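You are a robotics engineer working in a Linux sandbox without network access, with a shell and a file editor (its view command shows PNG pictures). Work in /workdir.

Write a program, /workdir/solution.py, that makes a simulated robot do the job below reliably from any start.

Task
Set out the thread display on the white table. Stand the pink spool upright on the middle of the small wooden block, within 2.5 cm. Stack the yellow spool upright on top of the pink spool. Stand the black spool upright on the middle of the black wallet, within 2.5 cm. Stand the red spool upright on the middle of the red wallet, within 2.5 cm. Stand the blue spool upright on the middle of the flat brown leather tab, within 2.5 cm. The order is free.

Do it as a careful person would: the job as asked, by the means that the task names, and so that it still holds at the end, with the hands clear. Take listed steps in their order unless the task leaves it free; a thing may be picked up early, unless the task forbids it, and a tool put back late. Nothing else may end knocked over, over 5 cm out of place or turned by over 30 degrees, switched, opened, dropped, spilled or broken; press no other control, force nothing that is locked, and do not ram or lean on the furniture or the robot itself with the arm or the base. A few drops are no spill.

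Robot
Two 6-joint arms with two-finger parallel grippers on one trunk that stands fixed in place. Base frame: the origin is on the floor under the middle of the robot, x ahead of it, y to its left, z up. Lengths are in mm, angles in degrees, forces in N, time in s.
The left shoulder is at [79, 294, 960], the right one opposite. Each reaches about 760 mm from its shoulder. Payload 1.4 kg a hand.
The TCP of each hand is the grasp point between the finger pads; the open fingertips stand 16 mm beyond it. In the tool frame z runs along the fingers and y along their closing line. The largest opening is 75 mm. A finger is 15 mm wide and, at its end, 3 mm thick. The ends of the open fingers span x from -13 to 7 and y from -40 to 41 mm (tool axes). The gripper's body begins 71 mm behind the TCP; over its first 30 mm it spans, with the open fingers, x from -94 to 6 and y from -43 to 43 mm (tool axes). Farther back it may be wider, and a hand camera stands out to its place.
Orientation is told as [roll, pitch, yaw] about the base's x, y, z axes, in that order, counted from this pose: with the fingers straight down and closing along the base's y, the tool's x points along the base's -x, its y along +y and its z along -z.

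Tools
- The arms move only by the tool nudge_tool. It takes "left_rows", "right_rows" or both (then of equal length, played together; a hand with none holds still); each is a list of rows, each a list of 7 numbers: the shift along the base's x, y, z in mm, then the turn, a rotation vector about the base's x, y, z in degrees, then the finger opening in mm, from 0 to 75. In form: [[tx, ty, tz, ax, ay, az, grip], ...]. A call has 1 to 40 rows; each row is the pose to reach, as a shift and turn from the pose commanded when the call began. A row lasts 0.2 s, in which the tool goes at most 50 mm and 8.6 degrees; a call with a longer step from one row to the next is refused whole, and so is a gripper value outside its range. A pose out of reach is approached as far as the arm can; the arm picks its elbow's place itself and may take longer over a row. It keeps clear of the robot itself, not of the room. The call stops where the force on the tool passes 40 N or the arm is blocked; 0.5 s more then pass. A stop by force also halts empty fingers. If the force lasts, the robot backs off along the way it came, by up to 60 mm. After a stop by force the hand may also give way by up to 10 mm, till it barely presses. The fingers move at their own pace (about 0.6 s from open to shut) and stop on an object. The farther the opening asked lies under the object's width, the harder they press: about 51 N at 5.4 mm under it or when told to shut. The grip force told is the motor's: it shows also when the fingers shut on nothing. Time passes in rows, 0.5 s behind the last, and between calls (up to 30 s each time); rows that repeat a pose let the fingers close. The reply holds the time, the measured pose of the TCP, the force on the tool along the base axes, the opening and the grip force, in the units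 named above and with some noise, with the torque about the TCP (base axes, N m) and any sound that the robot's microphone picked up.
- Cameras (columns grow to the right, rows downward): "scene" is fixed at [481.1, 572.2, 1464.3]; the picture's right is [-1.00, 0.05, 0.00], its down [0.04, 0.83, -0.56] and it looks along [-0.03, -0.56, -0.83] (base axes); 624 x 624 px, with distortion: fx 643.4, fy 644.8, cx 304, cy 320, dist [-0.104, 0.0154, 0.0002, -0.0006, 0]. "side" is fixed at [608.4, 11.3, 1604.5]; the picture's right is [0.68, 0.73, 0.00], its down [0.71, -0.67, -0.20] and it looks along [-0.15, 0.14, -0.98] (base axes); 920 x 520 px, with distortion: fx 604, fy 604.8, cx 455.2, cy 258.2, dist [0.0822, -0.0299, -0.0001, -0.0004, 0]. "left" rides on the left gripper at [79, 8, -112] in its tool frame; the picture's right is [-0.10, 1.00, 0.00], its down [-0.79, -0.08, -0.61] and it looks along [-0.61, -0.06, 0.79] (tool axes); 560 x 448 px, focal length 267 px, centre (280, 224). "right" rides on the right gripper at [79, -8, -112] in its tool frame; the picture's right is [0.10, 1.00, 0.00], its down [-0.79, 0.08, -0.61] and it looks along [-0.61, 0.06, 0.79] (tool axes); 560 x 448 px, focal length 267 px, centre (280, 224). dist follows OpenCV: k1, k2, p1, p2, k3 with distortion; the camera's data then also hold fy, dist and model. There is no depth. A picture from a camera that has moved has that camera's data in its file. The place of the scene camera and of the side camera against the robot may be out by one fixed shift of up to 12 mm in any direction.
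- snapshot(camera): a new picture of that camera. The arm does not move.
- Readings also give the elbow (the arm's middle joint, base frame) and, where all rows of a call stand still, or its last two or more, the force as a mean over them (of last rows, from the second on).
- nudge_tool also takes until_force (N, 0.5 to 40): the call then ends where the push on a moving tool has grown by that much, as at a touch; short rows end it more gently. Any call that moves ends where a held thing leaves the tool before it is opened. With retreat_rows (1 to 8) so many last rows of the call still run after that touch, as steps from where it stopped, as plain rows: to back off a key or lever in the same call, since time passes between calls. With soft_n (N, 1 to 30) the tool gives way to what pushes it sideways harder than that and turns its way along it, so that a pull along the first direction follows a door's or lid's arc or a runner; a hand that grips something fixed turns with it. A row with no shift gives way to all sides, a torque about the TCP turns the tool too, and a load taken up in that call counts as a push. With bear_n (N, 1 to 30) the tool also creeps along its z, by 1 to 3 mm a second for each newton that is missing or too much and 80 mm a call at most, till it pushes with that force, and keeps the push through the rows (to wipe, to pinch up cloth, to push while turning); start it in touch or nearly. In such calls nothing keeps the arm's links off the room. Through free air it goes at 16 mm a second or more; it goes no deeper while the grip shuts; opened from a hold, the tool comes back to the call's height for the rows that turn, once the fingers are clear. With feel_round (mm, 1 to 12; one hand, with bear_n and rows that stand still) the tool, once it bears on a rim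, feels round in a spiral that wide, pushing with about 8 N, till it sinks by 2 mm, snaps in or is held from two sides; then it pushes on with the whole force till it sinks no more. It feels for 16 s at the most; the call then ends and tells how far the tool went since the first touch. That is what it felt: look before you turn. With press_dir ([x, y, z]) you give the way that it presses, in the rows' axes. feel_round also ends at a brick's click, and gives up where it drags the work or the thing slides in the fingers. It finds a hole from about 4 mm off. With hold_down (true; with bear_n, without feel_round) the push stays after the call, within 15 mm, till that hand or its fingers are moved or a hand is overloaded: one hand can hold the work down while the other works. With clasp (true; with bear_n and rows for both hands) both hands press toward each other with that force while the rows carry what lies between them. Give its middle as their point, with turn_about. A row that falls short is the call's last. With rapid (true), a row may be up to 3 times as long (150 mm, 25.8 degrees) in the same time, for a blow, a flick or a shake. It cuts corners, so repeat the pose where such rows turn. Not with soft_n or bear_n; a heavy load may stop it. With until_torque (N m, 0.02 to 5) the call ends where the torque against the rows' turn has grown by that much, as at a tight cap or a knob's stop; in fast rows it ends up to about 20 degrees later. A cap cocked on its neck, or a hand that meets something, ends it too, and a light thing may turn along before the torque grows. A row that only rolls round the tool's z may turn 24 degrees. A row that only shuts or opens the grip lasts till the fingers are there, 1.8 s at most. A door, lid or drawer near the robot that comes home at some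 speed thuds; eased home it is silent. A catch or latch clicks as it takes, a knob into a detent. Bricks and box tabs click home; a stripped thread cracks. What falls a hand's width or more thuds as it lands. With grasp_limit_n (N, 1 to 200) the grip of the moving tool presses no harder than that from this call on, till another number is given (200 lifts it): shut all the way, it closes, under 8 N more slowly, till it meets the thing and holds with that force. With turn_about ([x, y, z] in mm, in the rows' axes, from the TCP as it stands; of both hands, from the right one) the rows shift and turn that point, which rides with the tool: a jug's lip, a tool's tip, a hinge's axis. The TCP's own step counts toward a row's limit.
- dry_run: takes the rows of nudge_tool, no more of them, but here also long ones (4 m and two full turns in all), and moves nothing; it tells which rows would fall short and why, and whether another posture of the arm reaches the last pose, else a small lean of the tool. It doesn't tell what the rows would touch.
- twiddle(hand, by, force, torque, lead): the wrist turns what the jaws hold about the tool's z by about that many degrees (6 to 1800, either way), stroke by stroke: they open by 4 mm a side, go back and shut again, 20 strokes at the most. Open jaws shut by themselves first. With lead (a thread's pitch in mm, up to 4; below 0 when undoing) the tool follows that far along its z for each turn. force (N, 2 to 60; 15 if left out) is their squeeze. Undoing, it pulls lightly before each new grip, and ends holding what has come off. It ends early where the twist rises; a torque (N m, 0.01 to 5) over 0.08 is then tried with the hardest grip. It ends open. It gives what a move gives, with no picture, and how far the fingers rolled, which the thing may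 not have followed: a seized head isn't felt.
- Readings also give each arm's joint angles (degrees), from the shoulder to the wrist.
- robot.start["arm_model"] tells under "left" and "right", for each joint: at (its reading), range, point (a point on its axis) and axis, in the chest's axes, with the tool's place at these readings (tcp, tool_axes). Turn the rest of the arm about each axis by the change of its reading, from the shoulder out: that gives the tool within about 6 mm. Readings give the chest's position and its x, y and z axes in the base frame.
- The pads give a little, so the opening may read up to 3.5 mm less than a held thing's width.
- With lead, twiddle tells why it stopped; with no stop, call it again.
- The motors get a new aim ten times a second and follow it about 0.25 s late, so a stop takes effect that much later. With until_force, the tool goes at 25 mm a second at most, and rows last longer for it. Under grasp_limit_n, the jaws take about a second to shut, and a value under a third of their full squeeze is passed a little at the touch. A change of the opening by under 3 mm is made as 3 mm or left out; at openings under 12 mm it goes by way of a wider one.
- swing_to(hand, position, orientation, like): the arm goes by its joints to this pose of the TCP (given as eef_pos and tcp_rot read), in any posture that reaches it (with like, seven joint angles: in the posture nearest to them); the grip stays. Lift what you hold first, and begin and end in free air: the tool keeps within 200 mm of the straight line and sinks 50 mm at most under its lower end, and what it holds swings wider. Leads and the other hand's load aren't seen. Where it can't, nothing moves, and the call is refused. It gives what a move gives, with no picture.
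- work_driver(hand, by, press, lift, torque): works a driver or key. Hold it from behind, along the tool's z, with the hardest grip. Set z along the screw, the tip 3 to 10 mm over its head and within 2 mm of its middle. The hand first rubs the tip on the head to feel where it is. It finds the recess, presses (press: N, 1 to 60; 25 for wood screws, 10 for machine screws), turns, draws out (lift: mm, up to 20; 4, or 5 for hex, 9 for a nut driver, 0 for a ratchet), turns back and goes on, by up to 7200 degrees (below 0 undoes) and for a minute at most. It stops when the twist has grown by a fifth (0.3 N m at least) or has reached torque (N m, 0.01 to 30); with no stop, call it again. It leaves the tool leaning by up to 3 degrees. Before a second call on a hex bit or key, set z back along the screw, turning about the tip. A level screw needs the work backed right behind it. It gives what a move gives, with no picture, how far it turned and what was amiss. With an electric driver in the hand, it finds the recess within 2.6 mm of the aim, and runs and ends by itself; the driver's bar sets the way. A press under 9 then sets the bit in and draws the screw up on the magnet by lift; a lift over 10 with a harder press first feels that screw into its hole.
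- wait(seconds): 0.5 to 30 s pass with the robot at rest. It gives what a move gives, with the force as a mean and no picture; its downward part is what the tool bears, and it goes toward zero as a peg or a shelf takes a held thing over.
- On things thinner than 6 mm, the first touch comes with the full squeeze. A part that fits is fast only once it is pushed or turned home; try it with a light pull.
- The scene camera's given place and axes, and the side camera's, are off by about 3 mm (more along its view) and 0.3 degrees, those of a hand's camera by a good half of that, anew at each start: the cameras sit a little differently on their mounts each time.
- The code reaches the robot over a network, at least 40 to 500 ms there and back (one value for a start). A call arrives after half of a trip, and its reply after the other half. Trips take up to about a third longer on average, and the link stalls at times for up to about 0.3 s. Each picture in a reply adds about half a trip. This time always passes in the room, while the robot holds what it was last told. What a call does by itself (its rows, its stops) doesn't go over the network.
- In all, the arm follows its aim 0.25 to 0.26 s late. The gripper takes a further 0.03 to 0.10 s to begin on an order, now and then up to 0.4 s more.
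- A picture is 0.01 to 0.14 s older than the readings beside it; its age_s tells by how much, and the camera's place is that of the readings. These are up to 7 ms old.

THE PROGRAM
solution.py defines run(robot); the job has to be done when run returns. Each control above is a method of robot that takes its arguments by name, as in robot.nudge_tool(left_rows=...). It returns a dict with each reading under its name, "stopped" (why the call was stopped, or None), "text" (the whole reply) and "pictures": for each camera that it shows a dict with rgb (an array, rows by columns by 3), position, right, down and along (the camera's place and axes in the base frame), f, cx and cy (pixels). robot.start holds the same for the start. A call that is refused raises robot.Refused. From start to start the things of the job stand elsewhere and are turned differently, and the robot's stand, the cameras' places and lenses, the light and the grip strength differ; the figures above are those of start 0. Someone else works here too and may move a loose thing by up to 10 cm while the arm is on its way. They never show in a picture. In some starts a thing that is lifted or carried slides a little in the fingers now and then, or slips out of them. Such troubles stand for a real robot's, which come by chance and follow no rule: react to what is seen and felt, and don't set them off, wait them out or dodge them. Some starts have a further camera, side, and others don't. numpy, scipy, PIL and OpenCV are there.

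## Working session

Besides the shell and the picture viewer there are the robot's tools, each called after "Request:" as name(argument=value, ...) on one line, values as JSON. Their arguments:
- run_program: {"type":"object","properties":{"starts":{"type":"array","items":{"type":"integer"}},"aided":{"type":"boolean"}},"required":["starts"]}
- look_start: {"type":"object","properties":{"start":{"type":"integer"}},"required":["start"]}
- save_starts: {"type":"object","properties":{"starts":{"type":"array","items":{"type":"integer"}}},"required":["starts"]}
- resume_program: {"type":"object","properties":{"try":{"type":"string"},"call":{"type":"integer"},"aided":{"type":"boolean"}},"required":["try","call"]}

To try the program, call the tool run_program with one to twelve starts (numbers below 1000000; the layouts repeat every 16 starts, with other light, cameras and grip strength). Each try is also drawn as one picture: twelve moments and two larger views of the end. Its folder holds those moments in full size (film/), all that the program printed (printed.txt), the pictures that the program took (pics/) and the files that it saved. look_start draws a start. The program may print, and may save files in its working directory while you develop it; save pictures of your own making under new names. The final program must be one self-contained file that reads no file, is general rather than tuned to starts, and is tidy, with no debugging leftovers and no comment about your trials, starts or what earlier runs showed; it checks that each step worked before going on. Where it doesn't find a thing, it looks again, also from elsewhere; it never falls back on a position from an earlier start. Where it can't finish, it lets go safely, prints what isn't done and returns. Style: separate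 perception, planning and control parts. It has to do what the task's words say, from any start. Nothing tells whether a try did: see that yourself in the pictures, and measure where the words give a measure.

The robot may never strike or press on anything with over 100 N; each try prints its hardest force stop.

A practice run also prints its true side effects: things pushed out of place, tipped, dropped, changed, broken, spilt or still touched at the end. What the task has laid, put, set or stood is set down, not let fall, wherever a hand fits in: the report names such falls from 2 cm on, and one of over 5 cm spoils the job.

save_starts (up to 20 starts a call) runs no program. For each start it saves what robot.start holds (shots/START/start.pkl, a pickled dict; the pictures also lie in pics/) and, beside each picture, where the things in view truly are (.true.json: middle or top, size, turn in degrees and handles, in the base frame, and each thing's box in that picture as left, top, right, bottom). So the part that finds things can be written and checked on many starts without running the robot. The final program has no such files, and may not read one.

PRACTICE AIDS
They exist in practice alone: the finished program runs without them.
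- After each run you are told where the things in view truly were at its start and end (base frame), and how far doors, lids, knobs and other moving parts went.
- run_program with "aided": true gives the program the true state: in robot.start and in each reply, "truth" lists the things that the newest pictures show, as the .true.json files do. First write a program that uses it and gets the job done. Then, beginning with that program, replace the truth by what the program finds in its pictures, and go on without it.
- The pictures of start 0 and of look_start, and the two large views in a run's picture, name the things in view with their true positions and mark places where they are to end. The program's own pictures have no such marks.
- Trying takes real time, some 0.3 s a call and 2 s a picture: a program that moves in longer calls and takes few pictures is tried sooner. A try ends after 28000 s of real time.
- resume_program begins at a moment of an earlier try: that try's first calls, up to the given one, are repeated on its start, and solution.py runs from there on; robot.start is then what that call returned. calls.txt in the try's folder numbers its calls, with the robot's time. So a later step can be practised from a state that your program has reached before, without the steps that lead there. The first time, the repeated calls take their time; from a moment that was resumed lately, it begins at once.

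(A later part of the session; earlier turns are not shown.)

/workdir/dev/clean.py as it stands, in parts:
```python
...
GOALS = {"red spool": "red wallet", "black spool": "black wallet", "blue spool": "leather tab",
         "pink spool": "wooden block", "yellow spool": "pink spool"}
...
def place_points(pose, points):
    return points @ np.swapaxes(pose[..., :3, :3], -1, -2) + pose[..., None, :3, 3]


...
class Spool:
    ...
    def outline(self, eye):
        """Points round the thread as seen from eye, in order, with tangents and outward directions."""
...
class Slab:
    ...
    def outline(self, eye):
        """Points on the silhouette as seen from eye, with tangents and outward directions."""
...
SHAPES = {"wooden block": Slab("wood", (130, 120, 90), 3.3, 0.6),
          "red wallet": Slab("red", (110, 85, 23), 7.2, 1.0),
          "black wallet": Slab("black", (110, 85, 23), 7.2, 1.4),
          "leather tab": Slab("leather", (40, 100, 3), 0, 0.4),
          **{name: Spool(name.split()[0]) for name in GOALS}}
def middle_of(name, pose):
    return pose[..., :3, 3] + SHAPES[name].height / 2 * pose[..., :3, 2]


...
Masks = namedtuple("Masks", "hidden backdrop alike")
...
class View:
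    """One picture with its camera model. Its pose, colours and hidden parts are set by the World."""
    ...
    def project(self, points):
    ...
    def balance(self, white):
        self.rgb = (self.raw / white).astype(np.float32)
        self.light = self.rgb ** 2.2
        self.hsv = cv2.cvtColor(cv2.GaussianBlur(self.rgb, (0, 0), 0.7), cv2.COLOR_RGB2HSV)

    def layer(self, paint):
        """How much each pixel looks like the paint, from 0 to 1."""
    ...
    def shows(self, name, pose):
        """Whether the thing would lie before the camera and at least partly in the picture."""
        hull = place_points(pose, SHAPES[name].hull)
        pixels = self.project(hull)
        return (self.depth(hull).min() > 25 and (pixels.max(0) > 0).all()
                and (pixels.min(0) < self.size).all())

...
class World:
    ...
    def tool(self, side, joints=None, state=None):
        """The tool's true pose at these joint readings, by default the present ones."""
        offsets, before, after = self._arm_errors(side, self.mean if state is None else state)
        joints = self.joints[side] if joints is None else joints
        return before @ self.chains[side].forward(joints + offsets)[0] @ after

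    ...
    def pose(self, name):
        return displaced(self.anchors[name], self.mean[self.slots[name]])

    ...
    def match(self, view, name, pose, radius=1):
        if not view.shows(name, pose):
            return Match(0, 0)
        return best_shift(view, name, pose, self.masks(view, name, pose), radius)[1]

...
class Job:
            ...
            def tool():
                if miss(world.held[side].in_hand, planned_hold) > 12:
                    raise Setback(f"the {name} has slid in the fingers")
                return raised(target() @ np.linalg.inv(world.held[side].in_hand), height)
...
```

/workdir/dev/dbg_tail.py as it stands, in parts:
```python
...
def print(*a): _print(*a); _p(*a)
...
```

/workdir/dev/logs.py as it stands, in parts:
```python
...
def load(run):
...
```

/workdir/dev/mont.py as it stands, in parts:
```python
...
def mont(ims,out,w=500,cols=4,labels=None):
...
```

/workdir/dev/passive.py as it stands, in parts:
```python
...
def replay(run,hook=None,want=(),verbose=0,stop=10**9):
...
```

```bash
cd /workdir && cat dev/p1_base.py; cat dev/build.sh; cat dev/passive.py; cat dev/rp.py; cat dev/ed.py
```

```text
"""Sets out the thread display: five spools onto a block, two wallets and a leather tab.

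Perception fits shape models of the things to the pictures and, with them, corrects the places of
the cameras and the readings of the arms. Planning chooses a hand and a grasp that reach both ends
of a move with room to spare. Control carries the move out and checks each step by sight and grip.

Lengths are in mm and angles in radians. Poses are 4 x 4 matrices in the table frame: the base
frame raised to the table top. A thing's origin is the middle of its foot.
"""
import itertools
from collections import namedtuple

import cv2
import numpy as np
from scipy.spatial.transform import Rotation

SIDES = ("left", "right")
OTHER = {"left": "right", "right": "left"}
GOALS = {"red spool": "red wallet", "black spool": "black wallet", "blue spool": "leather tab",
         "pink spool": "wooden block", "yellow spool": "pink spool"}
GOAL_RADIUS = 22.0
STACK_RADIUS = 8.0
TABLE_GUESS = 650.0
WORK_AREA = np.array([[280.0, -520.0], [920.0, 520.0]])
DEGREE = np.pi / 180
UP = np.array([0.0, 0.0, 1.0])
FINGERS_DOWN = np.diag([-1.0, 1.0, -1.0])


# ==================================================================================================
# Geometry: poses, the arms and the shapes of the things
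# ==================================================================================================

def unit(vectors):
    return vectors / (np.linalg.norm(vectors, axis=-1, keepdims=True) + 1e-12)


def ramp(values, zero_at, one_at):
    return np.clip((values - zero_at) / (one_at - zero_at), 0, 1)


def turn(rotation_vectors):
    return Rotation.from_rotvec(rotation_vectors).as_matrix()


def about(axis, angles):
    """Rotation matrices about the x (0), y (1) or z (2) axis."""
    return turn(np.multiply.outer(angles, np.eye(3)[axis]))


def make_pose(position=(0, 0, 0), axes=np.eye(3)):
    position = np.asarray(position, float)
    pose = np.zeros(np.broadcast_shapes(position.shape[:-1], axes.shape[:-2]) + (4, 4))
    pose[..., :3, :3], pose[..., :3, 3], pose[..., 3, 3] = axes, position, 1
    return pose


def place_points(pose, points):
    return points @ np.swapaxes(pose[..., :3, :3], -1, -2) + pose[..., None, :3, 3]


def displaced(pose, step):
    """The pose shifted by step[:3] and turned about its own origin by step[3:]."""
    return make_pose(pose[..., :3, 3] + step[..., :3], turn(step[..., 3:]) @ pose[..., :3, :3])


def displacement(start, end):
    """The step that takes start to end."""
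    rotation = end[..., :3, :3] @ np.swapaxes(start[..., :3, :3], -1, -2)
    return np.concatenate([end[..., :3, 3] - start[..., :3, 3],
                           Rotation.from_matrix(rotation).as_rotvec()], axis=-1)


def raised(pose, height):
    return make_pose(height * UP) @ pose


def tilt(pose):
    return np.arccos(np.clip(pose[2, 2], -1, 1))


def is_lying(pose):
    return tilt(pose) > 45 * DEGREE


def corners(xs, ys, zs):
    return np.array(list(itertools.product(xs, ys, zs)), float)


def hand_parts(side, opening):
    """Convex parts of a hand in the tool frame: the two fingers first, then body, wrist, camera."""
    gap, across = opening / 2, 9 if side == "left" else -9
    finger = np.vstack([corners([-11, 5], [gap, gap + 3], [16]),
                        corners([-50, 6], [gap, gap + 26], [-66])])
    camera = corners(*[[-12, 12]] * 3) @ about(1, -38 * DEGREE).T + [87.5, across, -123]
    return [finger, finger * [1, -1, 1],
            corners([-94, 6], [-gap - 26, gap + 26], [-101, -66]),
            corners([-94, -45], [-gap - 15, gap + 15], [-66, -50]),
            corners([-115, -14], [-35, 35], [-230, -101]),
            corners([-15, 80], [across - 5, across + 5], [-135, -120]),
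            camera]


class Chain:
    """The six turning joints of an arm, in the base frame; works on many postures at once."""

    MOVING = [0, 1, 3, 4, 5, 6]
    STRAIGHTEST_ELBOW = 27 * DEGREE

    def __init__(self, start, side):
        model = start["arm_model"][side]
        chest = make_pose(start["chest position"], np.array(start["chest axes"]).T)
        self.zero = np.radians(model["at"])[self.MOVING]
        self.low, self.high = np.radians(model["range"])[self.MOVING].T
        self.low[2] = max(self.low[2], self.STRAIGHTEST_ELBOW)
        self.points = place_points(chest, np.array(model["point"]))[self.MOVING]
        self.axes = unit(np.array(model["axis"])[self.MOVING] @ chest[:3, :3].T)
        tool_axes = Rotation.from_matrix(np.array(model["tool_axes"]).T).as_matrix()
        self.tool = chest @ make_pose(model["tcp"], tool_axes)

    def forward(self, joints):
        """The tool's pose, and a point on and the direction of each joint's axis."""
        link = np.broadcast_to(np.eye(4), joints.shape[:-1] + (4, 4))
        points, axes = [], []
        for k, (point, axis) in enumerate(zip(self.points, self.axes)):
            points.append(link[..., :3, :3] @ point + link[..., :3, 3])
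            axes.append(link[..., :3, :3] @ axis)
            rotation = turn(np.multiply.outer(joints[..., k] - self.zero[k], axis))
            link = link @ make_pose(point - rotation @ point, rotation)
        return link @ self.tool, np.stack(points, -2), np.stack(axes, -2)

    def inverse(self, poses, seed, low=-np.inf, high=np.inf):
        """Joint angles between low and high for the poses, and by how much they fall short."""
        joints = np.broadcast_to(seed, poses.shape[:-2] + (6,)).copy()
        lever = np.array([1, 1, 1, 200, 200, 200])
        for _ in range(30):
            tool, points, axes = self.forward(joints)
            error = displacement(tool, poses) * lever
            slopes = np.concatenate([np.cross(axes, tool[..., None, :3, 3] - points), axes], -1) * lever
            normal = slopes @ np.swapaxes(slopes, -1, -2) + 20 * np.eye(6)
            step = np.linalg.solve(normal, slopes @ error[..., None])[..., 0]
            step /= np.maximum(1, np.abs(step).max(-1, keepdims=True) / 0.35)
            before, joints = joints, np.clip(joints + step, low, high)
            if np.abs(joints - before).max() < 1e-4:
                break
        return joints, np.linalg.norm(error, axis=-1)

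    def bearing(self, point):
        """The direction from the shoulder to a point, about the vertical."""
        return np.arctan2(point[..., 1] - self.points[0, 1], point[..., 0] - self.points[0, 0])


class Spool:
    """A cylinder of coloured thread between two white flanges, alike at both ends."""

    radius, thread_radius, height, flange = 15.0, 14.0, 56.0, 3.8
    breadth, roughness = 36.0, 0.2
    LYING = make_pose([height / 2, 0, radius], about(1, -np.pi / 2))
    END_FOR_END = make_pose(height * UP, about(0, np.pi))

    def __init__(self, paint):
        self.paint = paint
        angles = np.linspace(0, 2 * np.pi, 16, endpoint=False)
        rim = self.radius * np.stack([np.cos(angles), np.sin(angles), 0 * angles], 1)
        self.hull = np.vstack([rim, rim + self.height * UP])

    def distance(self, points):
        outside = np.stack([np.hypot(points[..., 0], points[..., 1]) - self.radius,
                            np.abs(points[..., 2] - self.height / 2) - self.height / 2], -1)
        return np.linalg.norm(np.maximum(outside, 0), axis=-1) + np.minimum(outside.max(-1), 0)

    def outline(self, eye):
        """Points round the thread as seen from eye, in order, with tangents and outward directions."""
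        reach = max(np.hypot(eye[0], eye[1]), self.radius + 1)
        bearing, limb = np.arctan2(eye[1], eye[0]), np.arccos(self.thread_radius / reach)
        overhang = np.sqrt(self.radius ** 2 - self.thread_radius ** 2) / reach
        low = self.flange + 1.5 + overhang * max(0, -eye[2])
        high = self.height - self.flange - 1.5 - overhang * max(0, eye[2] - self.height)
        pieces = []
        for way, level in ((1, self.height - self.flange), (-1, self.flange)):
            radial = about(2, bearing + way * limb * np.linspace(-0.85, 0.85, 9))[:, :, 0]
            radius = self.radius if way * (eye[2] - level) > 0 else self.thread_radius
            pieces.append((level * UP + radius * radial, np.cross(UP, radial), way * UP))
            if high > low:
                radial = about(2, bearing + way * limb)[:, 0]
                levels = np.linspace(low, high, 12)[::-way, None]
                pieces.append((levels * UP + self.thread_radius * radial, UP, radial))
        return [np.vstack(part) for part in zip(*(np.broadcast_arrays(*p) for p in pieces))]

    def postures(self):
        """Sets of ways to rest, the likelier first, each with the thing's middle over the origin."""
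        return [np.eye(4)[None], make_pose(axes=about(2, np.arange(8) * np.pi / 8)) @ self.LYING]


class Slab:
    """A box with rounded edges."""

    def __init__(self, paint, size, rounding, roughness):
        self.paint, self.size, self.height = paint, np.array(size, float), size[2]
        self.breadth, self.rounding, self.roughness = np.sqrt(size[0] * size[1]), rounding, roughness
        self.hull = corners([-0.5, 0.5], [-0.5, 0.5], [0, 1]) * self.size
        self.core = corners(*[[-0.5, 0.5]] * 3) * (self.size - 0.8 * rounding) + self.height / 2 * UP

    def distance(self, points):
        outside = np.abs(points - self.height / 2 * UP) - self.size / 2
        return np.linalg.norm(np.maximum(outside, 0), axis=-1) + np.minimum(outside.max(-1), 0)

    def outline(self, eye):
        """Points on the silhouette as seen from eye, with tangents and outward directions."""
        core, middle, axes = self.size / 2 - self.rounding, self.height / 2 * UP, np.eye(3)
        eye = eye - middle
        pieces = []
        for k, a, b in itertools.product(range(3), (-1, 1), (-1, 1)):
            i, j, count = (k + 1) % 3, (k + 2) % 3, round(core[k] / 4)
            if count and (a * eye[i] > core[i]) != (b * eye[j] > core[j]):
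                edge = a * core[i] * axes[i] + b * core[j] * axes[j]
                outward = unit(np.cross(axes[k], eye - edge))
                outward *= np.sign(outward @ edge)
                along = np.linspace(-0.95, 0.95, count)[:, None] * core[k] * axes[k]
                pieces.append((middle + edge + self.rounding * outward + along, axes[k], outward))
        return [np.vstack(part) for part in zip(*(np.broadcast_arrays(*p) for p in pieces))]

    def postures(self):
        """Sets of ways to rest, each with the thing's middle over the origin."""
        return [make_pose(axes=about(2, np.arange(12) * np.pi / 12))]


SHAPES = {"wooden block": Slab("wood", (130, 120, 90), 3.3, 0.6),
          "red wallet": Slab("red", (110, 85, 23), 7.2, 1.0),
          "black wallet": Slab("black", (110, 85, 23), 7.2, 1.4),
          "leather tab": Slab("leather", (40, 100, 3), 0, 0.4),
          **{name: Spool(name.split()[0]) for name in GOALS}}


def middle_of(name, pose):
    return pose[..., :3, 3] + SHAPES[name].height / 2 * pose[..., :3, 2]


def top_of(name, pose):
    return pose[..., :3, 3] + SHAPES[name].height * pose[..., :3, 2]


#!/bin/bash
cd /workdir/dev
cat p1_base.py p2_perc.py p3_plan.py p4_ctrl.py > /workdir/dev/clean.py
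if [ "$1" = dbg ]; then cat clean.py dbg_tail.py > /workdir/solution.py; echo "$2" >> /workdir/solution.py; else cp clean.py /workdir/solution.py; fi
python3 -m py_compile /workdir/solution.py
"""passive.py RUN... : feeds a logged run to the current World and compares with the truth. DRAW=call,call V=1"""
import sys,os,time,numpy as np,cv2,logs,data
from mont import mont
exec(open(os.environ.get('SRC','/workdir/dev/clean.py')).read())
np.set_printoptions(suppress=True,precision=1,linewidth=220)
NAME={'block':'wooden block','tab':'leather tab',**{c:c+' spool' for c in ['blue','yellow','pink','red','black']}}
ab=lambda k:k[:3]+k.split()[1][0]
def draw(w,v,z=2):
    im=cv2.resize(np.clip(v.raw[...,::-1],0,255).astype(np.uint8),None,fx=z,fy=z,interpolation=cv2.INTER_CUBIC)
    cs,_=cv2.findContours(cv2.resize(v.hidden,None,fx=z,fy=z,interpolation=0),cv2.RETR_LIST,1);cv2.drawContours(im,cs,-1,(255,120,0),1)
    items=list(w.poses().items())+[(l[0],w.tool(s)@l[1]) for s,l in w.held.items() if s==v.camera]
    for n,p in items:
        if not v.shows(n,p): continue
        keep=v.hidden
        if n not in w.anchors: v.hidden=np.zeros_like(keep);w._hide_arm(v,v.camera)
        mk=w.masks(v,n,p); v.hidden=keep
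        for q in v.outline(n,p)[1]:
            if np.abs(q).max()<3000: cv2.circle(im,tuple(np.round((q+.5)*z-.5).astype(int)),1,(0,255,0),-1)
        pts,nor,miss,_=find_edges(v,n,p,mk,5)
        for q in v.project(pts)+nor*miss[:,None]: cv2.circle(im,tuple(np.round((q+.5)*z-.5).astype(int)),1,(255,0,255),-1)
    return im
class Truth:
    def __init__(s,start): s.T={NAME.get(k,k):v for k,v in data.truth(start%16).items()}
    def update(s,things):
        from scipy.optimize import linear_sum_assignment as lsa
        for kind in ('spool','wallet','block','tab'):
            L=[t for t in things if kind in t['name'] and 'centre' in t]; N=[n for n in s.T if kind in n]
            if L:
                C=np.array([[np.linalg.norm(np.subtract(t['centre'],s.T[n]['centre']))**.5 for n in N] for t in L])
                for i,j in zip(*lsa(C)): s.T[N[j]]=L[i]
    def __getitem__(s,n): return np.array(s.T[n]['centre'])-[0,0,650]
def replay(run,hook=None,want=(),verbose=0,stop=10**9):
    log=logs.load(run); w=World(log[0][2]); tr=Truth(int(run.split('start')[1])); tr.update(log[0][2].get('truth',[])); ims={}; out=[]
    order=[*w.fixed_cameras,*SIDES]; w.survey([w.view(c,log[0][2]['pictures'][c]) for c in order]); pend=None; last=None
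    for k,(n,a,r) in enumerate(log):
        if k==0 or isinstance(r,str): continue
        if k>stop or (want and k>max(want)+3): break
        tr.update(r.get('truth',[]))
        if n!='snapshot':
            s='left' if 'left_rows' in a else 'right'; g=a[s+'_rows'][-1][6] if n=='nudge_tool' else None
            w.take_readings(r); holding=abs(w.openings[s]-28)<5
            if g is not None and g<25 and s not in w.held and holding:
                w.grasp(s,min((x for x in w.anchors if x in GOALS),key=lambda x:np.linalg.norm(middle_of(x,w.pose(x))-w.tool(s)[:3,3])))
            elif s in w.held and not holding:
                last=w.held[s][0]
                if g and g>30: w.release(s); out.append((k,'release',last,tr[last]-tr[GOALS[last]]))
                else: del w.held[s]
            continue
        c=a['camera']; pic=r['pictures'][c]
        if c=='scene': pend={}
        if pend is not None:
            pend[c]=(k,pic)
            if c!='right': continue
            views=[w.view(x,p) for x,(_,p) in pend.items()]; t=time.time(); w.survey(views)
            err={x:middle_of(x,w.pose(x))-tr[x] for x in w.anchors}; m=np.median(list(err.values()),0)
            bad={ab(x):(e-m).round() for x,e in err.items() if np.linalg.norm(e-m)>7}; miss=[ab(x) for x in SHAPES if x not in w.anchors and x not in [l[0] for l in w.held.values()]]
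            if bad or miss or verbose: print(run,k,'survey %.1fs'%(time.time()-t),'missing',miss,'off',bad)
            for v,(kk,_) in zip(views,pend.values()):
                if kk in want: ims[kk]=draw(w,v)
            if hook: hook(k,w,views,tr)
            pend=None; continue
        v=w.view(c,pic); held=w.held[c][0] if c in w.held else None
        near=min((x for x in w.anchors if x in GOALS),key=lambda x:np.linalg.norm((w.pose(x)[:2,3]-w.tool(c)[:2,3])),default=None)
        watched=(GOALS[held] if GOALS[held] in w.anchors else None) if held else near
        if watched and np.linalg.norm(w.pose(watched)[:2,3]-w.tool(c)[:2,3])>60: watched=None
        m=w.look(v,watched)
        if k in want: ims[k]=draw(w,v)
        if hook: hook(k,w,[v],tr)
        if watched and m[watched].score<GOOD_MATCH and (m[watched].seen>.15 or verbose): print(run,k,'doubt',ab(watched),np.array(m[watched])*100)
        if held and watched:
            p=w.tool(c)@w.held[c][1]; e=middle_of(held,p)-middle_of(watched,w.pose(watched))-(tr[held]-tr[watched]); h=tr[held][2]-28-tr[watched][2]-SHAPES[watched].height/2
            out.append((k,'place',held,e,h,np.degrees(tilt(p)),tr.T[held].get('tilt',0)))
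            if verbose: print(k,ab(held),'err',e,'height %.0f tilt %.1f true %.0f'%out[-1][4:],'match %.2f/%.2f'%m[watched])
    if ims: mont(list(ims.values()),'/tmp/m.png',int(os.environ.get('W',800)),int(os.environ.get('C',2)),[str(k) for k in ims])
    return out
def one(run):
    return replay(run,want=[int(x) for x in os.environ.get('DRAW','').split(',') if x],verbose=int(os.environ.get('V',0)),stop=int(os.environ.get('STOP',10**9)))
if __name__=='__main__':
    from multiprocessing import Pool
    cv2.setNumThreads(1)
    with Pool(2) as p: R=p.map(one,sys.argv[1:],1)
    for name in GOALS:
        rows=[]
        for out in R:
            for i,o in enumerate(out):
                if o[1]=='release' and o[2]==name and i and out[i-1][1]=='place': rows.append([*out[i-1][3],*out[i-1][4:]])
        if rows: print(ab(name),'last look: err xyz, height, tilt, true tilt:',' | '.join(' '.join('%.0f'%x for x in r) for r in rows),' mean',np.mean(rows,0))
"""rp.py RUN STOP: plays the logged replies to the run's own program (or SRC), drops into CODE at call STOP"""
import sys,os,logs,numpy as np
def play(run,stop,patch=None):
    log=logs.load(run); src=open(os.environ.get('SRC','/workdir/runs/%s/solution.py'%run)).read()
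    if patch: src=patch(src)
    G={}; exec(src,G)
    class Stop(BaseException): pass
    class R:
        start=log[0][2]; k=0
        class Refused(Exception): pass
        def __getattr__(s,n):
            def f(**a):
                s.k+=1
                if s.k>stop: raise Stop()
                assert log[s.k][0]==n,(s.k,n,log[s.k][0])
                if isinstance(log[s.k][2],str): raise R.Refused(log[s.k][2])
                return log[s.k][2]
            return f
    rec=G['_Rec'](R()); job=G['Job'](rec); G['_trace'](job)
    try: job.run()
    except Stop: pass
    return G,job
def sub(f,a,b):
    s=open(f).read(); assert s.count(a)==1,(f,a,s.count(a)); open(f,'w').write(s.replace(a,b))
```

```bash
cd /workdir && sed -n 288,462p dev/p2_perc.py; cat dev/dbg_tail.py; cat dev/logs.py; sed -n 40,56p runs/027_start316/calls.txt | cut -c1-200; cat runs/027_start316/pics/051_left.json; ls -la runs/*/log.pkl | wc -l; df -h /workdir | tail -1
```

```text
def fit_alone(view, name, pose, masks, freedom, radius):
    """Fits one thing in a view whose pose is taken as known; freedom's columns are its likely steps."""
    shift = best_shift(view, name, pose, masks, radius)[0]
    rows = view.slopes(middle_of(name, pose)) @ freedom[:3] / 2
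    amounts = np.linalg.solve(rows.T @ rows + np.eye(freedom.shape[1]), rows.T @ shift / 2)
    for reach in (8, 6, 4, 3, 2, 2):
        rows, misses = edge_terms(view, name, displaced(pose, freedom @ amounts), masks, reach)
        rows = rows @ freedom
        amounts = amounts + np.linalg.solve(rows.T @ rows + np.eye(len(amounts)), rows.T @ misses - amounts)
    pose = displaced(pose, freedom @ amounts)
    return pose, best_shift(view, name, pose, masks, 1)[1] if view.shows(name, pose) else Match(0, 0)


class World:
    """Where things, cameras and hands truly are: one Gaussian estimate, updated picture by picture.

    It holds the table's height, a correction of each fixed camera, for each arm the errors of its
    joint readings and of its tool, and for each thing a step from the pose where it was first seen.
    """

    JOINT_PLAY = 0.2 * DEGREE

    def __init__(self, start):
        self.chains = {side: Chain(start, side) for side in SIDES}
        self.fixed_cameras = {camera: picture["position"] - TABLE_GUESS * UP
                              for camera, picture in start["pictures"].items() if camera not in SIDES}
        spreads = {"table": [20.0]}
        spreads.update({camera: [6] * 3 + [0.3 * DEGREE] * 3 for camera in self.fixed_cameras})
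        spreads.update({side: [*np.radians([1, 1.5, 2, 3, 2, 3]), 4, 4, 4, *[DEGREE] * 3] for side in SIDES})
        spreads.update({name: [1] * 6 for name in SHAPES})
        ends = np.cumsum([len(spread) for spread in spreads.values()])
        self.slots = {key: np.arange(end - len(spreads[key]), end) for key, end in zip(spreads, ends)}
        self.mean = np.zeros(ends[-1])
        self.covariance = np.diag(np.concatenate(list(spreads.values())) ** 2)
        self.anchors, self.whites, self.held = {}, {}, {}
        self.joints = {side: chain.zero for side, chain in self.chains.items()}
        self.last_viewed = dict(self.joints)
        self.play, self.openings, self.stops = dict.fromkeys(SIDES, 0.0), {}, {side: [] for side in SIDES}
        self.mounts = {side: np.linalg.inv(read_pose(start, side)) @ camera_pose(start["pictures"][side])
                       for side in SIDES}
        self.clutter = Clutter()
        self.take_readings(start)

    # ---- the hands

    def take_readings(self, reply):
        for side in SIDES:
            self._read_arm(side, read_pose(reply, side), np.radians(reply[side + "_joint angles"])[Chain.MOVING])
            self.openings[side] = reply[side + "_grip_width"]

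    def _read_arm(self, side, pose, seed):
        joints = self.chains[side].inverse(pose, seed)[0]
        self.play[side] = np.clip(self.play[side] + joints[0] - self.joints[side][0],
                                  -self.JOINT_PLAY, self.JOINT_PLAY)
        self.joints[side] = joints

    def _arm_errors(self, side, state):
        """Joint errors, and the transforms that go before and after the chain to give the true tool."""
        errors = state[self.slots[side]]
        return (errors[:6] - self.play[side] * np.eye(6)[0],
                make_pose(-(TABLE_GUESS + state[0]) * UP), displaced(np.eye(4), errors[6:]))

    def tool(self, side, joints=None, state=None):
        """The tool's true pose at these joint readings, by default the present ones."""
        offsets, before, after = self._arm_errors(side, self.mean if state is None else state)
        joints = self.joints[side] if joints is None else joints
        return before @ self.chains[side].forward(joints + offsets)[0] @ after

    def joints_for(self, side, poses, seed=None):
        """The joint readings that put the tool truly at the poses, and by how much they fall short."""
        offsets, before, after = self._arm_errors(side, self.mean)
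        chain = self.chains[side]
        joints, short = chain.inverse(np.linalg.inv(before) @ poses @ np.linalg.inv(after),
                                      (self.joints[side] if seed is None else seed) + offsets,
                                      chain.low + offsets, chain.high + offsets)
        return joints - offsets, short

    def links(self, side, joints):
        """Shoulder, elbow and wrist of an arm."""
        offsets, before, _ = self._arm_errors(side, self.mean)
        return self.chains[side].forward(joints + offsets)[1][..., 1:4, :] + before[:3, 3]

    # ---- the things

    def pose(self, name):
        return displaced(self.anchors[name], self.mean[self.slots[name]])

    def poses(self):
        return {name: self.pose(name) for name in self.anchors}

    def put(self, name, pose, spread):
        """Starts a thing afresh, resting at about this pose."""
        slot = self.slots[name]
        self.anchors[name], self.mean[slot] = pose, 0
        self.covariance[slot], self.covariance[:, slot] = 0, 0
        on_table = place_points(pose, SHAPES[name].hull)[:, 2].min() < 1
        rise, lean = (0.2, 0.2 * DEGREE) if on_table else (0.7, 0.5 * DEGREE)
        self.covariance[slot, slot] = np.square([spread, spread, rise, lean, lean, spread * DEGREE])

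    def forget(self, name):
        self.anchors.pop(name, None)

    def loosen(self, name, spread):
        """Allows that a thing has shifted a little since it was last seen."""
        slot = self.slots[name][[0, 1, 5]]
        self.covariance[slot, slot] += np.square([spread, spread, spread * DEGREE])

    def grasp(self, side, name):
        """Notes that the fingers have closed on the spool, which brings it midway between them."""
        in_hand = np.linalg.inv(self.tool(side)) @ self.pose(name)
        if in_hand[2, 2] > 0:
            in_hand = in_hand @ Spool.END_FOR_END
        axis = unit(in_hand[:3, 2] * [1, 0, 1])
        in_hand = make_pose(in_hand[:3, 3] * [1, 0, 1], np.column_stack([np.cross([0, 1, 0], axis), [0, 1, 0], axis]))
        self.held[side] = Load(name, in_hand, in_hand)
        self.forget(name)

    def load_pose(self, side):
        return self.tool(side) @ self.held[side].in_hand

    def release(self, side):
        """Notes that the fingers have let go of the spool, which then rests as it was held."""
        pose, name = self.load_pose(side), self.held.pop(side).name
        spot, resting = (middle_of(name, pose), Spool.LYING) if is_lying(pose) else (pose[:3, 3], np.eye(4))
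        heading = about(2, np.arctan2(-pose[0, 1], pose[1, 1]))
        self.put(name, make_pose([*spot[:2], self.level_at(spot[None], name)[0]], heading) @ resting, 3)

    def level_at(self, spots, name):
        """The height at which a thing would rest at each spot: on the table, or a spool on a top."""
        levels = np.zeros(spots.shape[:-1])
        for other, pose in self.poses().items() if name in GOALS else ():
            if (other not in GOALS or other == GOALS[name]) and tilt(pose) < 15 * DEGREE:
                inside = place_points(np.linalg.inv(pose), spots * [1, 1, 0] + middle_of(other, pose) * UP)
                over = SHAPES[other].distance(inside) < 0
                levels[over] = np.maximum(levels[over], pose[2, 3] + SHAPES[other].height)
        return levels

    def room(self, points, but):
        """The distance of points from the known things, up to 60 mm."""
        room = np.full(points.shape[:-1], 60.0)
        for name, pose in self.poses().items():
            if name not in but:
                reach = np.linalg.norm(np.ptp(SHAPES[name].hull, axis=0)) / 2 + 60
                near = (np.abs(points - middle_of(name, pose)) < reach).all(-1)
                distance = SHAPES[name].distance(place_points(np.linalg.inv(pose), points[near]))
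                room[near] = np.minimum(room[near], distance)
        return room

    # ---- the pictures

    def view(self, camera, picture):
        """Prepares a picture: camera pose, colour balance and the parts hidden by the robot."""
        view = View(camera, picture)
        if camera in SIDES:
            self._read_arm(camera, view.given @ np.linalg.inv(self.mounts[camera]), self.joints[camera])
            view.joints = self.joints[camera]
            moved = np.abs(view.joints - self.last_viewed[camera])
            self.last_viewed[camera] = view.joints
            drift = np.concatenate([np.minimum(0.5 * moved, 0.12 * DEGREE) + 0.006 * moved,
                                    [0.2 + 0.6 * moved.max()] * 3, [0.05 * DEGREE] * 3])
            self.covariance[self.slots[camera], self.slots[camera]] += drift ** 2
        view.pose = self._camera(view, self.mean)
        if camera not in self.whites:
            self.whites[camera] = view.white_level()
        view.balance(self.whites[camera])
        for side in SIDES:
            self._hide_arm(view, side)
        return view

    def _hide_arm(self, view, side):
        tool, parts = self.tool(side), hand_parts(side, self.openings[side])
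        own = side == view.camera
        margin = corners(*[[-1.2, 1.2] if own else [-7, 7]] * 3)


# ---- development recorder
import pickle as _pk, time as _tm, traceback as _tb
np.set_printoptions(suppress=True, precision=1, linewidth=200)
_T = []
def _p(*a): _T.append(' '.join(map(str, a)))
_print = print
def print(*a): _print(*a); _p(*a)
_ab = lambda k: k[:3] + k.split()[1][0]
class _Rec:
    def __init__(s, robot):
        s.r, s.start, s.Refused, s.log = robot, robot.start, robot.Refused, [('start', {}, robot.start)]
        if _DROP: s.start = {**s.start, 'pictures': {c: p for c, p in s.start['pictures'].items() if c != 'side'}}; s.log = [('start', {}, s.start)]
    def __getattr__(s, k):
        f = getattr(s.r, k)
        def g(**a):
            try: r = f(**a)
            except s.Refused as e:
                s.log.append((k, a, e)); raise
            s.log.append((k, a, r)); return r
        return g
def _trace(job):
    w = job.world; look = w.look; see = w.see_load; log = job.robot.log; survey = w.survey
    def a(view, watched):
        m = look(view, watched)
        _p('   [%d] %s tcp %s' % (len(log) - 1, view.camera, w.tool(view.camera)[:3, 3]), ' '.join('%s:%d/%d' % (_ab(k), 99 * x.score, 99 * x.seen) for k, x in m.items() if x.seen > 0.05))
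        return m
    def s(view):
        before = w.held[view.camera][1]; ok = see(view); d = displacement(before, w.held[view.camera][1])
        _p('      load', ok, d[:3], np.degrees(d[3:]), 'width', w.openings[view.camera]); return ok
    def sv(views):
        before = w.poses(); survey(views); now = w.poses()
        _p('   [%d] survey' % (len(log) - 1), 'missing', [_ab(k) for k in SHAPES if k not in now], 'new', {_ab(k): [*v[:3, 3].round().tolist(), round(tilt(v))] for k, v in now.items() if k not in before or np.linalg.norm((v - before[k])[:3, 3]) > 8})
    w.look, w.see_load, w.survey = a, s, sv
    take = job.take
    def t(p):
        tool = w.pose(p.name) @ p.on_spool
        _p('PICK cost %.1f pitch %.0f yaw %.0f' % (p.cost, np.degrees(np.arcsin(np.cross(tool[:3, 1], UP) @ tool[:3, 2])), np.degrees(np.arctan2(-tool[0, 1], tool[1, 1]))), 'table', w.mean[0].round(1))
        return take(p)
    job.take = t
    home = job.home_in
    def h(side, watched, aim, within):
        n = len(log); home(side, watched, aim, within); d = displacement(w.tool(side), aim())
        _p('      homed', len(log) - n, 'calls, miss', d[:3], np.degrees(d[3:]), 'elbow %.0f' % np.degrees(w.joints[side][2]))
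    job.home_in = h
    lower = job.lower
    def l(side, base, target):
        n = len(log); lower(side, base, target); p = w.load_pose(side)
        _p('      lowered', len(log) - n, 'calls, off target', (p - target())[:3, 3], 'tilt %.1f' % np.degrees(tilt(p)))
    job.lower = l
    _HOOK(job)
def _HOOK(job):
    rec = job.robot; rng = np.random.default_rng(abs(int(rec.start['pictures']['scene']['position'][0] * 100))); todo = set(rng.choice(list(GOALS), _SLIP, replace=False))
    tip = set(rng.choice(list(GOALS), _TIP, replace=False)); deliver = job.deliver; w = job.world
    def d(side):
        name, in_hand, _ = w.held[side]
        if name not in tip: return deliver(side)
        tip.discard(name); tool = w.tool(side); goal = w.pose(GOALS[name])[:3, 3]; N = 600
        spots = (tool[:3, 3] + rng.uniform(0, .8, (N, 1)) * (goal - tool[:3, 3]) + rng.normal(0, 25, (N, 3))) * [1, 1, 0] + np.outer(rng.uniform(45, 62, N), UP)
        tools = make_pose(spots, turn(rng.normal(0, .8, (N, 3))) @ tool[:3, :3]); loads = tools @ in_hand
        c = job.planner._cost(side, tools, name) + 99 * (np.abs(loads[:, 2, 2]) > .72) + 99 * (w.room(place_points(loads, SHAPES[name].hull), []).min(-1) < 20) + rng.uniform(0, 5, N)
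        _p('HOOK tips', name, c.min()); job.go(side, tools[c.argmin()], 20); job.hands[side].grip(50); job.rise(side, 40); job.hands[side].grip(18)
        raise Setback('test tip')
    job.deliver = d
    nudge = rec.__getattr__('nudge_tool')
    def n(**a):
        (key, rows), = a.items(); side = key[:-5]; load = job.world.held.get(side)
        if load and load.name in todo and len(rows) >= 9 and rows[-1][6] < 25:
            todo.discard(load.name); k = int(rng.integers(1, len(rows) - 3))
            nudge(**{key: rows[:k] + [[*r[:6], 50] for r in rows[k:k + 3]]})
            r = nudge(**{key: [[0] * 6 + [18]] * 2}); _p('HOOK let go of', load.name, k, len(rows))
            return {**r, 'stopped': 'test slip'}
        return nudge(**a)
    rec.nudge_tool = n
_DROP = False
_SLIP = _TIP = 0
def run(robot):
    rec = _Rec(robot); t = _tm.process_time()
    try:
        job = Job(rec); _trace(job); job.run()
        _p('END', {_ab(k): v[:3, 3].round().tolist() for k, v in job.world.poses().items()})
    except Exception:
        print(_tb.format_exc())
    print('cpu', round(_tm.process_time() - t), 'calls', len(rec.log))
    strip = lambda r: {**r, 'pictures': {c: {k: v for k, v in p.items() if k != 'rgb'} for c, p in r.get('pictures', {}).items()}} if isinstance(r, dict) else str(r)
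    _pk.dump([(k, a, strip(r)) for k, a, r in rec.log], open('log.pkl', 'wb')); open('trace.txt', 'w').write('\n'.join(_T) + '\n')
import pickle,glob,cv2,numpy as np
def load(run):
    d='/workdir/runs/'+run; log=pickle.load(open(d+'/log.pkl','rb'))
    files=iter([f for f in sorted(glob.glob(d+'/pics/*.png'),key=lambda f:int(f.split('/')[-1].split('_')[0])) if '/000_' not in f])
    for k,(n,a,r) in enumerate(log):
        for c,p in (r.get('pictures',{}) if isinstance(r,dict) else {}).items():
            f=next(files) if k else d+'/pics/000_%s.png'%c; assert f.endswith(c+'.png'),(f,c,k)
            p['rgb']=cv2.imread(f)[...,::-1].copy()
    return log
40 86.9 s nudge_tool
41 87.2 s snapshot
42 87.9 s snapshot
43 88.3 s snapshot
44 88.7 s snapshot
45 89.1 s snapshot
46 106.5 s nudge_tool
47 106.8 s snapshot
48 107.2 s snapshot
49 107.6 s snapshot
50 108.0 s snapshot
51 123.7 s nudge_tool
52 123.9 s snapshot
53 126.2 s nudge_tool
54 127.3 s nudge_tool
55 127.6 s snapshot
56 130.4 s nudge_tool
{"position": [419.3, 25.2, 690.5], "right": [0.189, 0.9777, 0.0914], "down": [-0.1182, -0.0698, 0.9905], "along": [0.9748, -0.1979, 0.1024], "f": 267.1, "cx": 280.0, "cy": 224.0, "age_s": 0.099}63
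/dev/vda        252G  7.1G   75G   9% /
```

```bash
cd /workdir/dev && mkdir -p keep && cp clean.py keep/clean_v1.py && cp p1_base.py p2_perc.py p3_plan.py p4_ctrl.py keep/ && ./build.sh dbg && tail -3 ../solution.py | cut -c1-150
```

```text
    strip = lambda r: {**r, 'pictures': {c: {k: v for k, v in p.items() if k != 'rgb'} for c, p in r.get('pictures', {}).items()}} if isinstance(r, di
    _pk.dump([(k, a, strip(r)) for k, a, r in rec.log], open('log.pkl', 'wb')); open('trace.txt', 'w').write('\n'.join(_T) + '\n')
```

Request:
run_program(starts=[316,344], aided=true)

```text
start 316: the program ran to its end; ended at 346 s after 183 calls; force stops 0; side effects: none; picture: runs/028_start316/film.png
truly, at the start (base frame, mm): thread spool middle [432.0, 77.0, 678.0], turned 78.0 degrees; wooden riser block middle [550.0, 170.0, 695.0], turned -142.0 degrees; thread spool middle [425.0, -16.0, 678.0], turned -10.0 degrees; thread spool middle [558.0, 3.0, 678.0], turned -179.0 degrees; leather wallet middle [670.0, 10.0, 662.0], turned 180.0 degrees; thread spool middle [530.0, -117.0, 678.0], turned -39.0 degrees; leather wallet middle [670.0, -120.0, 662.0], turned 180.0 degrees; thread spool middle [430.0, -140.0, 678.0], turned 23.0 degrees; leather cuff tab middle [409.0, -203.0, 651.0], turned -116.0 degrees; trainer middle [592.0, 415.0, 1023.0], turned -52.0 degrees; loafer middle [455.0, -410.0, 692.0], turned -48.0 degrees
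truly, at the end (base frame, mm): thread spool middle [558.0, 169.0, 768.0], turned 93.0 degrees; wooden riser block middle [550.0, 170.0, 695.0], turned -142.0 degrees; thread spool middle [557.0, 171.0, 824.0], turned 19.0 degrees; thread spool middle [670.0, 5.0, 701.0], turned 138.0 degrees; leather wallet middle [670.0, 10.0, 662.0], turned 180.0 degrees; thread spool middle [673.0, -123.0, 701.0], turned -58.0 degrees; leather wallet middle [670.0, -120.0, 662.0], turned 180.0 degrees; thread spool middle [412.0, -203.0, 681.0], turned -11.0 degrees; leather cuff tab middle [409.0, -203.0, 651.0], turned -116.0 degrees; loafer middle [455.0, -410.0, 692.0], turned -48.0 degrees; trainer middle [592.0, 415.0, 1023.0], turned -52.0 degrees; slipper middle [615.0, -310.0, 690.0], turned -40.0 degrees
Taking the red spool with the right hand.
Setting the red spool on the red wallet.
Taking the black spool with the left hand.
Setback: the black spool is not where it was.
Taking the black spool with the right hand.
Setting the black spool on the black wallet.
Taking the blue spool with the left hand.
Setback: the blue spool is not where it was.
Taking the blue spool with the left hand.
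Setting the blue spool on the leather tab.
Taking the pink spool with the left hand.
Setting the pink spool on the wooden block.
Taking the yellow spool with the left hand.
Setting the yellow spool on the pink spool.
All five spools stand in their places.
cpu 88 calls 184

start 344: the program ran to its end; ended at 336 s after 179 calls; force stops 0; side effects: none; picture: runs/028_start344/film.png
truly, at the start (base frame, mm): thread spool middle [415.0, 69.0, 678.0], turned 178.0 degrees; wooden riser block middle [550.0, 170.0, 695.0], turned -142.0 degrees; thread spool middle [420.0, -40.0, 678.0], turned 180.0 degrees; thread spool middle [554.0, -12.0, 678.0], turned -145.0 degrees; leather wallet middle [694.0, 6.0, 662.0], turned 97.0 degrees; thread spool middle [539.0, -111.0, 678.0], turned 75.0 degrees; leather wallet middle [670.0, -120.0, 662.0], turned 180.0 degrees; thread spool middle [423.0, -128.0, 678.0], turned 53.0 degrees; leather cuff tab middle [440.0, -200.0, 651.0], turned 180.0 degrees; trainer middle [592.0, 415.0, 1023.0], turned -52.0 degrees; loafer middle [455.0, -410.0, 692.0], turned -48.0 degrees; slipper middle [615.0, -310.0, 690.0], turned -40.0 degrees; pair of denim shorts middle [400.0, 650.0, 631.0], its own corners [[510.0, 743.0, 652.0], [358.0, 749.0, 552.0], [355.0, 552.0, 553.0], [513.0, 552.0, 651.0]], 61% lying open
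truly, at the end (base frame, mm): thread spool middle [561.0, 168.0, 768.0], turned -160.0 degrees; wooden riser block middle [550.0, 170.0, 695.0], turned -142.0 degrees; thread spool middle [562.0, 168.0, 824.0], turned -143.0 degrees; thread spool middle [691.0, 12.0, 701.0], turned -103.0 degrees; leather wallet middle [694.0, 6.0, 662.0], turned 97.0 degrees; thread spool middle [666.0, -124.0, 701.0], turned 73.0 degrees; leather wallet middle [670.0, -120.0, 662.0], turned 180.0 degrees; thread spool middle [441.0, -202.0, 681.0], turned 57.0 degrees; leather cuff tab middle [440.0, -200.0, 651.0], turned 180.0 degrees; loafer middle [455.0, -410.0, 692.0], turned -48.0 degrees; trainer middle [592.0, 415.0, 1023.0], turned -52.0 degrees; slipper middle [615.0, -310.0, 690.0], turned -40.0 degrees
Taking the red spool with the right hand.
Setback: the red spool is not where it was.
Taking the red spool with the right hand.
Setting the red spool on the red wallet.
Taking the black spool with the right hand.
Setback: the black spool is not where it was.
Taking the black spool with the right hand.
Setting the black spool on the black wallet.
Taking the blue spool with the left hand.
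Setting the blue spool on the leather tab.
Taking the pink spool with the left hand.
Setting the pink spool on the wooden block.
Taking the yellow spool with the left hand.
Setting the yellow spool on the pink spool.
All five spools stand in their places.
cpu 95 calls 180
```

```bash
cd /workdir && md5sum solution.py dev/clean.py && for r in 028_start316 028_start344; do echo == $r; grep -n -B7 -A2 "Setback" runs/$r/trace.txt | cut -c1-220; done
```

```text
8dc672b7f543074b8a07cca675865296  solution.py
63ece37e90acee188ea27295a29592ac  dev/clean.py
== 028_start316
24-   [35] survey missing [] new {}
25-PICK cost 1.1 pitch 57 yaw -7 table 0.0
26-Taking the black spool with the left hand.
27-   [37] left tcp [565.1   4.4 112.8] redw:93/90 blaw:73/66 blas:93/99 reds:93/98
28-   [39] left tcp [556.3  -1.6  88.4] redw:92/92 blaw:81/53 blas:86/75 reds:94/99
29-      homed 2 calls, miss [-0.3 -0.8 -0.2] [-0.5 -0.4  0. ] elbow 94
30-   [44] left tcp [556.4  -1.1  42.8] redw:87/95 blaw:87/51 blas:41/60 reds:95/59
31:Setback: the black spool is not where it was.
32-   [48] survey missing ['blas'] new {}
33-   [53] survey missing [] new {'blas': [561.0, -2.0, -0.0, 0]}
--
52-   [73] right tcp [673.7   4.3  69.1] woob:77/41 blaw:87/88
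53-      lowered 4 calls, off target [ 4.2 -0.5  1.8] tilt 0.5
54-   [77] right tcp [674.6   4.8 119.1] woob:79/34 blaw:86/20 blas:85/52
55-   [82] survey missing [] new {}
56-PICK cost 0.5 pitch 38 yaw -50 table -2.1
57-Taking the blue spool with the left hand.
58-   [84] left tcp [ 441.4 -135.7  109.1] redw:92/88 leat:94/94 blus:0/99 reds:93/91
59:Setback: the blue spool is not where it was.
60-   [88] survey missing [] new {'blus': [524.0, -188.0, 0.0, 0]}
61-   [93] survey missing [] new {}
== 028_start344
1-   [0] survey missing [] new {'woob': [547.0, 164.0, -0.0, 0], 'redw': [667.0, -127.0, 0.0, 0], 'blaw': [698.0, 0.0, -0.0, 0], 'leat': [436.0, -206.0, -0.0, 0], 'reds': [535.0, -117.0, 0.0, 0], 'blas': [550.0, -18.0, -
2-   [6] survey missing [] new {}
3-PICK cost 0.3 pitch 45 yaw 29 table 1.4
4-Taking the red spool with the right hand.
5-   [8] right tcp [ 535.9 -123.2  114.3] woob:77/76 redw:91/98 blaw:94/99 reds:88/99 blas:91/99
6-   [10] right tcp [ 535.1 -119.2   85. ] woob:82/75 redw:90/97 blaw:92/88 reds:0/99 blas:92/99
7:Setback: the red spool is not where it was.
8-   [14] survey missing [] new {'reds': [487.0, -131.0, -0.0, 0]}
9-   [19] survey missing [] new {}
--
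29-   [45] survey missing [] new {}
30-PICK cost 1.7 pitch 60 yaw 78 table 2.0
31-Taking the black spool with the right hand.
32-   [47] right tcp [550.3 -25.  110.5] woob:86/88 blaw:81/52 blas:94/99 pins:97/99
33-   [49] right tcp [549.1 -19.4  90.9] woob:89/78 blaw:78/62 blas:90/99 pins:97/99
34-      homed 2 calls, miss [-0.3 -0.9 -1.5] [-0.1  0.2 -0. ] elbow 85
35-   [52] right tcp [549.9 -19.9  43.2] woob:83/42 blaw:67/48 blas:46/99 pins:96/99
36:Setback: the black spool is not where it was.
37-   [56] survey missing ['blas'] new {}
38-   [61] survey missing [] new {'blas': [550.0, -18.0, 0.0, 0]}
```

```bash
cd /workdir && grep -H "Setback" runs/02[0-8]*/printed.txt | sed 's#runs/##; s#/printed.txt##' ; ls runs/*/log.pkl | sed 's#runs/##; s#/log.pkl##' | tr '\n' ' '; cat dev/mont.py
```

```text
020_start54:Setback: test tip.
020_start54:Setback: test tip.
020_start60:Setback: test tip.
020_start60:Setback: test tip.
020_start66:Setback: test tip.
020_start66:Setback: test tip.
020_start67:Setback: test tip.
020_start67:Setback: test tip.
021_start112:Setback: the blue spool is not where it was.
021_start113:Setback: the yellow spool is not where it was.
021_start114:Setback: the blue spool is not where it was.
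021_start118:Setback: the blue spool is not where it was.
021_start119:Setback: the wooden block is not where it was.
022_start77:Setback: the black wallet is not where it was.
023_start124:Setback: the black spool is not where it was.
023_start125:Setback: the wooden block is not where it was.
027_start305:Setback: the wooden block is not where it was.
027_start316:Setback: the black spool is not where it was.
027_start316:Setback: the black spool is not where it was.
027_start325:Setback: the red spool is not where it was.
027_start336:Setback: the yellow spool is not where it was.
027_start344:Setback: the black spool is not where it was.
027_start344:Setback: the black spool is not where it was.
027_start50007:Setback: the pink spool is not where it was.
027_start50011:Setback: the pink spool is not where it was.
028_start316:Setback: the black spool is not where it was.
028_start316:Setback: the blue spool is not where it was.
028_start344:Setback: the red spool is not where it was.
028_start344:Setback: the black spool is not where it was.
002_start0 003_start0 003_start5 003_start9 004_start3 004_start9 007_start0 007_start2 007_start3 007_start4 007_start5 007_start6 007_start7 007_start8 014_start0 014_start10 014_start11 014_start2 014_start25 014_start28 014_start29 014_start31 015_start32 015_start33 015_start34 015_start35 015_start36 015_start37 015_start38 015_start39 015_start40 015_start45 015_start46 015_start47 016_start48 016_start49 016_start50 016_start51 016_start52 016_start53 017_start54 017_start55 017_start56 017_start57 018_start54 018_start55 018_start56 018_start58 018_start59 018_start60 019_start61 019_start62 019_start63 019_start64 019_start65 020_start54 020_start60 020_start66 020_start67 022_start77 022_start79 022_start80 022_start93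 028_start316 028_start344 import sys,cv2,numpy as np
def mont(ims,out,w=500,cols=4,labels=None):
    L=[]
    h=max(int(round(i.shape[0]*w/i.shape[1])) for i in ims)
    for k,im in enumerate(ims):
        im=cv2.resize(im,(w,int(round(im.shape[0]*w/im.shape[1]))),interpolation=cv2.INTER_AREA if im.shape[1]>w else cv2.INTER_CUBIC)
        im=cv2.copyMakeBorder(im,0,h-im.shape[0],0,0,cv2.BORDER_CONSTANT)
        if labels: cv2.putText(im,str(labels[k]),(5,20),0,0.6,(0,255,0),2)
        L.append(im)
    while len(L)%cols: L.append(L[0]*0)
    cv2.imwrite(out,np.vstack([np.hstack(L[k:k+cols]) for k in range(0,len(L),cols)]))
if __name__=='__main__':
    w=int(sys.argv[1]);cols=int(sys.argv[2]);fs=sys.argv[3:]
    mont([cv2.imread(f) for f in fs],'/tmp/m.png',w,cols,[f.split('/')[-1][:-4] for f in fs])
```

```bash
cd /workdir/dev && export OMP_NUM_THREADS=1 && cat > t20.py <<'E'
"""dumps every hand-camera look at a watched, upright spool (view + masks + pose) for offline scoring"""
import sys,pickle,os
import passive as P
from passive import *
def one(run):
    out=[]
    def hook(k,w,views,tr):
        if len(views)!=1: return
        v=views[0]
        for n in w.anchors:
            p=w.pose(n)
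            if n in GOALS and v.shows(n,p) and np.linalg.norm(p[:2,3]-w.tool(v.camera)[:2,3])<40:
                err={x:middle_of(x,w.pose(x))-tr[x] for x in w.anchors}; m=np.median(list(err.values()),0)
                out.append(dict(run=run,k=k,name=n,pose=p,camera=v.camera,vpose=v.pose,raw=v.raw.astype(np.uint8),white=w.whites[v.camera],focal=v.focal,centre=v.centre,
                    masks=tuple(w.masks(v,n,p)),off=np.linalg.norm(err[n]-m),h=w.tool(v.camera)[2,3]-p[2,3],held=v.camera in w.held,score=w.match(v,n,p)))
                out[-1]['score']=tuple(out[-1]['score'])
    try: replay(run,hook)
    except Exception as e: print(run,'ERR',repr(e))
    pickle.dump(out,open('/tmp/looks_%s.pkl'%run,'wb')); return len(out)
if __name__=='__main__':
    from multiprocessing import Pool
    cv2.setNumThreads(1)
    with Pool(2) as p: print(p.map(one,sys.argv[1:],1))
E
time python3 t20.py 028_start316 028_start344
cat > t21.py <<'E'
import pickle,glob,sys,os,numpy as np,cv2
from mont import mont
exec(open(os.environ.get('SRC','/workdir/dev/clean.py')).read())
def mk(d):
    pic=dict(rgb=d['raw'],position=d['vpose'][:3,3],right=d['vpose'][:3,0],down=d['vpose'][:3,1],along=d['vpose'][:3,2],f=d['focal'][0],cx=d['centre'][0]+.5,cy=d['centre'][1]+.5)
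    v=View(d['camera'],pic); v.balance(d['white']); return v,Masks(*d['masks'])
def tile(d):
    v,m=mk(d); px=v.project(place_points(d['pose'],SHAPES[d['name']].hull)); c=px.mean(0).astype(int); x0,y0=np.clip(c-[70,100],0,[420,248]); 
    crop=lambda im: cv2.resize(im[y0:y0+200,x0:x0+140],None,fx=2,fy=2,interpolation=0)
    a=np.clip(v.rgb[...,::-1]**.8*255,0,255).astype(np.uint8); A=crop(a).copy()
    for q in v.outline(d['name'],d['pose'])[1]: cv2.circle(A,tuple(np.round((q-[x0,y0]+.5)*2-.5).astype(int)),1,(0,255,0),-1)
    B=crop((np.dstack([v.layer('white'),v.layer('white')*.7+m.hidden*.3,v.layer(SHAPES[d['name']].paint)])*255).astype(np.uint8))
    return np.hstack([A,B])
if __name__=='__main__':
    L=[d for r in sys.argv[1:] for d in pickle.load(open('/tmp/looks_%s.pkl'%r,'rb')) if d['name']=='black spool' and d['h']<60]
    for d in L: print(d['run'],d['k'],np.round(d['score'],2),round(d['off'],1),round(d['h']),d['white'].round())
    mont([tile(d) for d in L],'/tmp/m.png',560,2,['%s %d'%(d['run'][-3:],d['k']) for d in L])
E
python3 t21.py 028_start316 028_start344
```

```text
028_start316 44 doubt blas [42.7 61.3]
028_start316 48 survey 10.4s missing ['blas'] off {}
028_start316 84 doubt blus [  0. 100.]
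028_start344 6 survey 2.1s missing [] off {'blaw': array([ 8.,  0., -1.])}
028_start344 10 doubt reds [ -0. 100.]
028_start344 52 doubt blas [ 46.1 100. ]
028_start344 56 survey 7.3s missing ['blas'] off {}
[30, 30]
028_start316 44 [0.43 0.61] 3.0 43 [242. 240. 231.]
028_start316 61 [0.66 1.  ] 0.3 45 [251. 236. 206.]
028_start344 52 [0.46 1.  ] 2.3 43 [244. 249. 240.]
028_start344 67 [0.6  0.76] 1.8 45 [244. 249. 240.]
real	1m10.641s
user	2m11.174s
sys	0m1.647s
```

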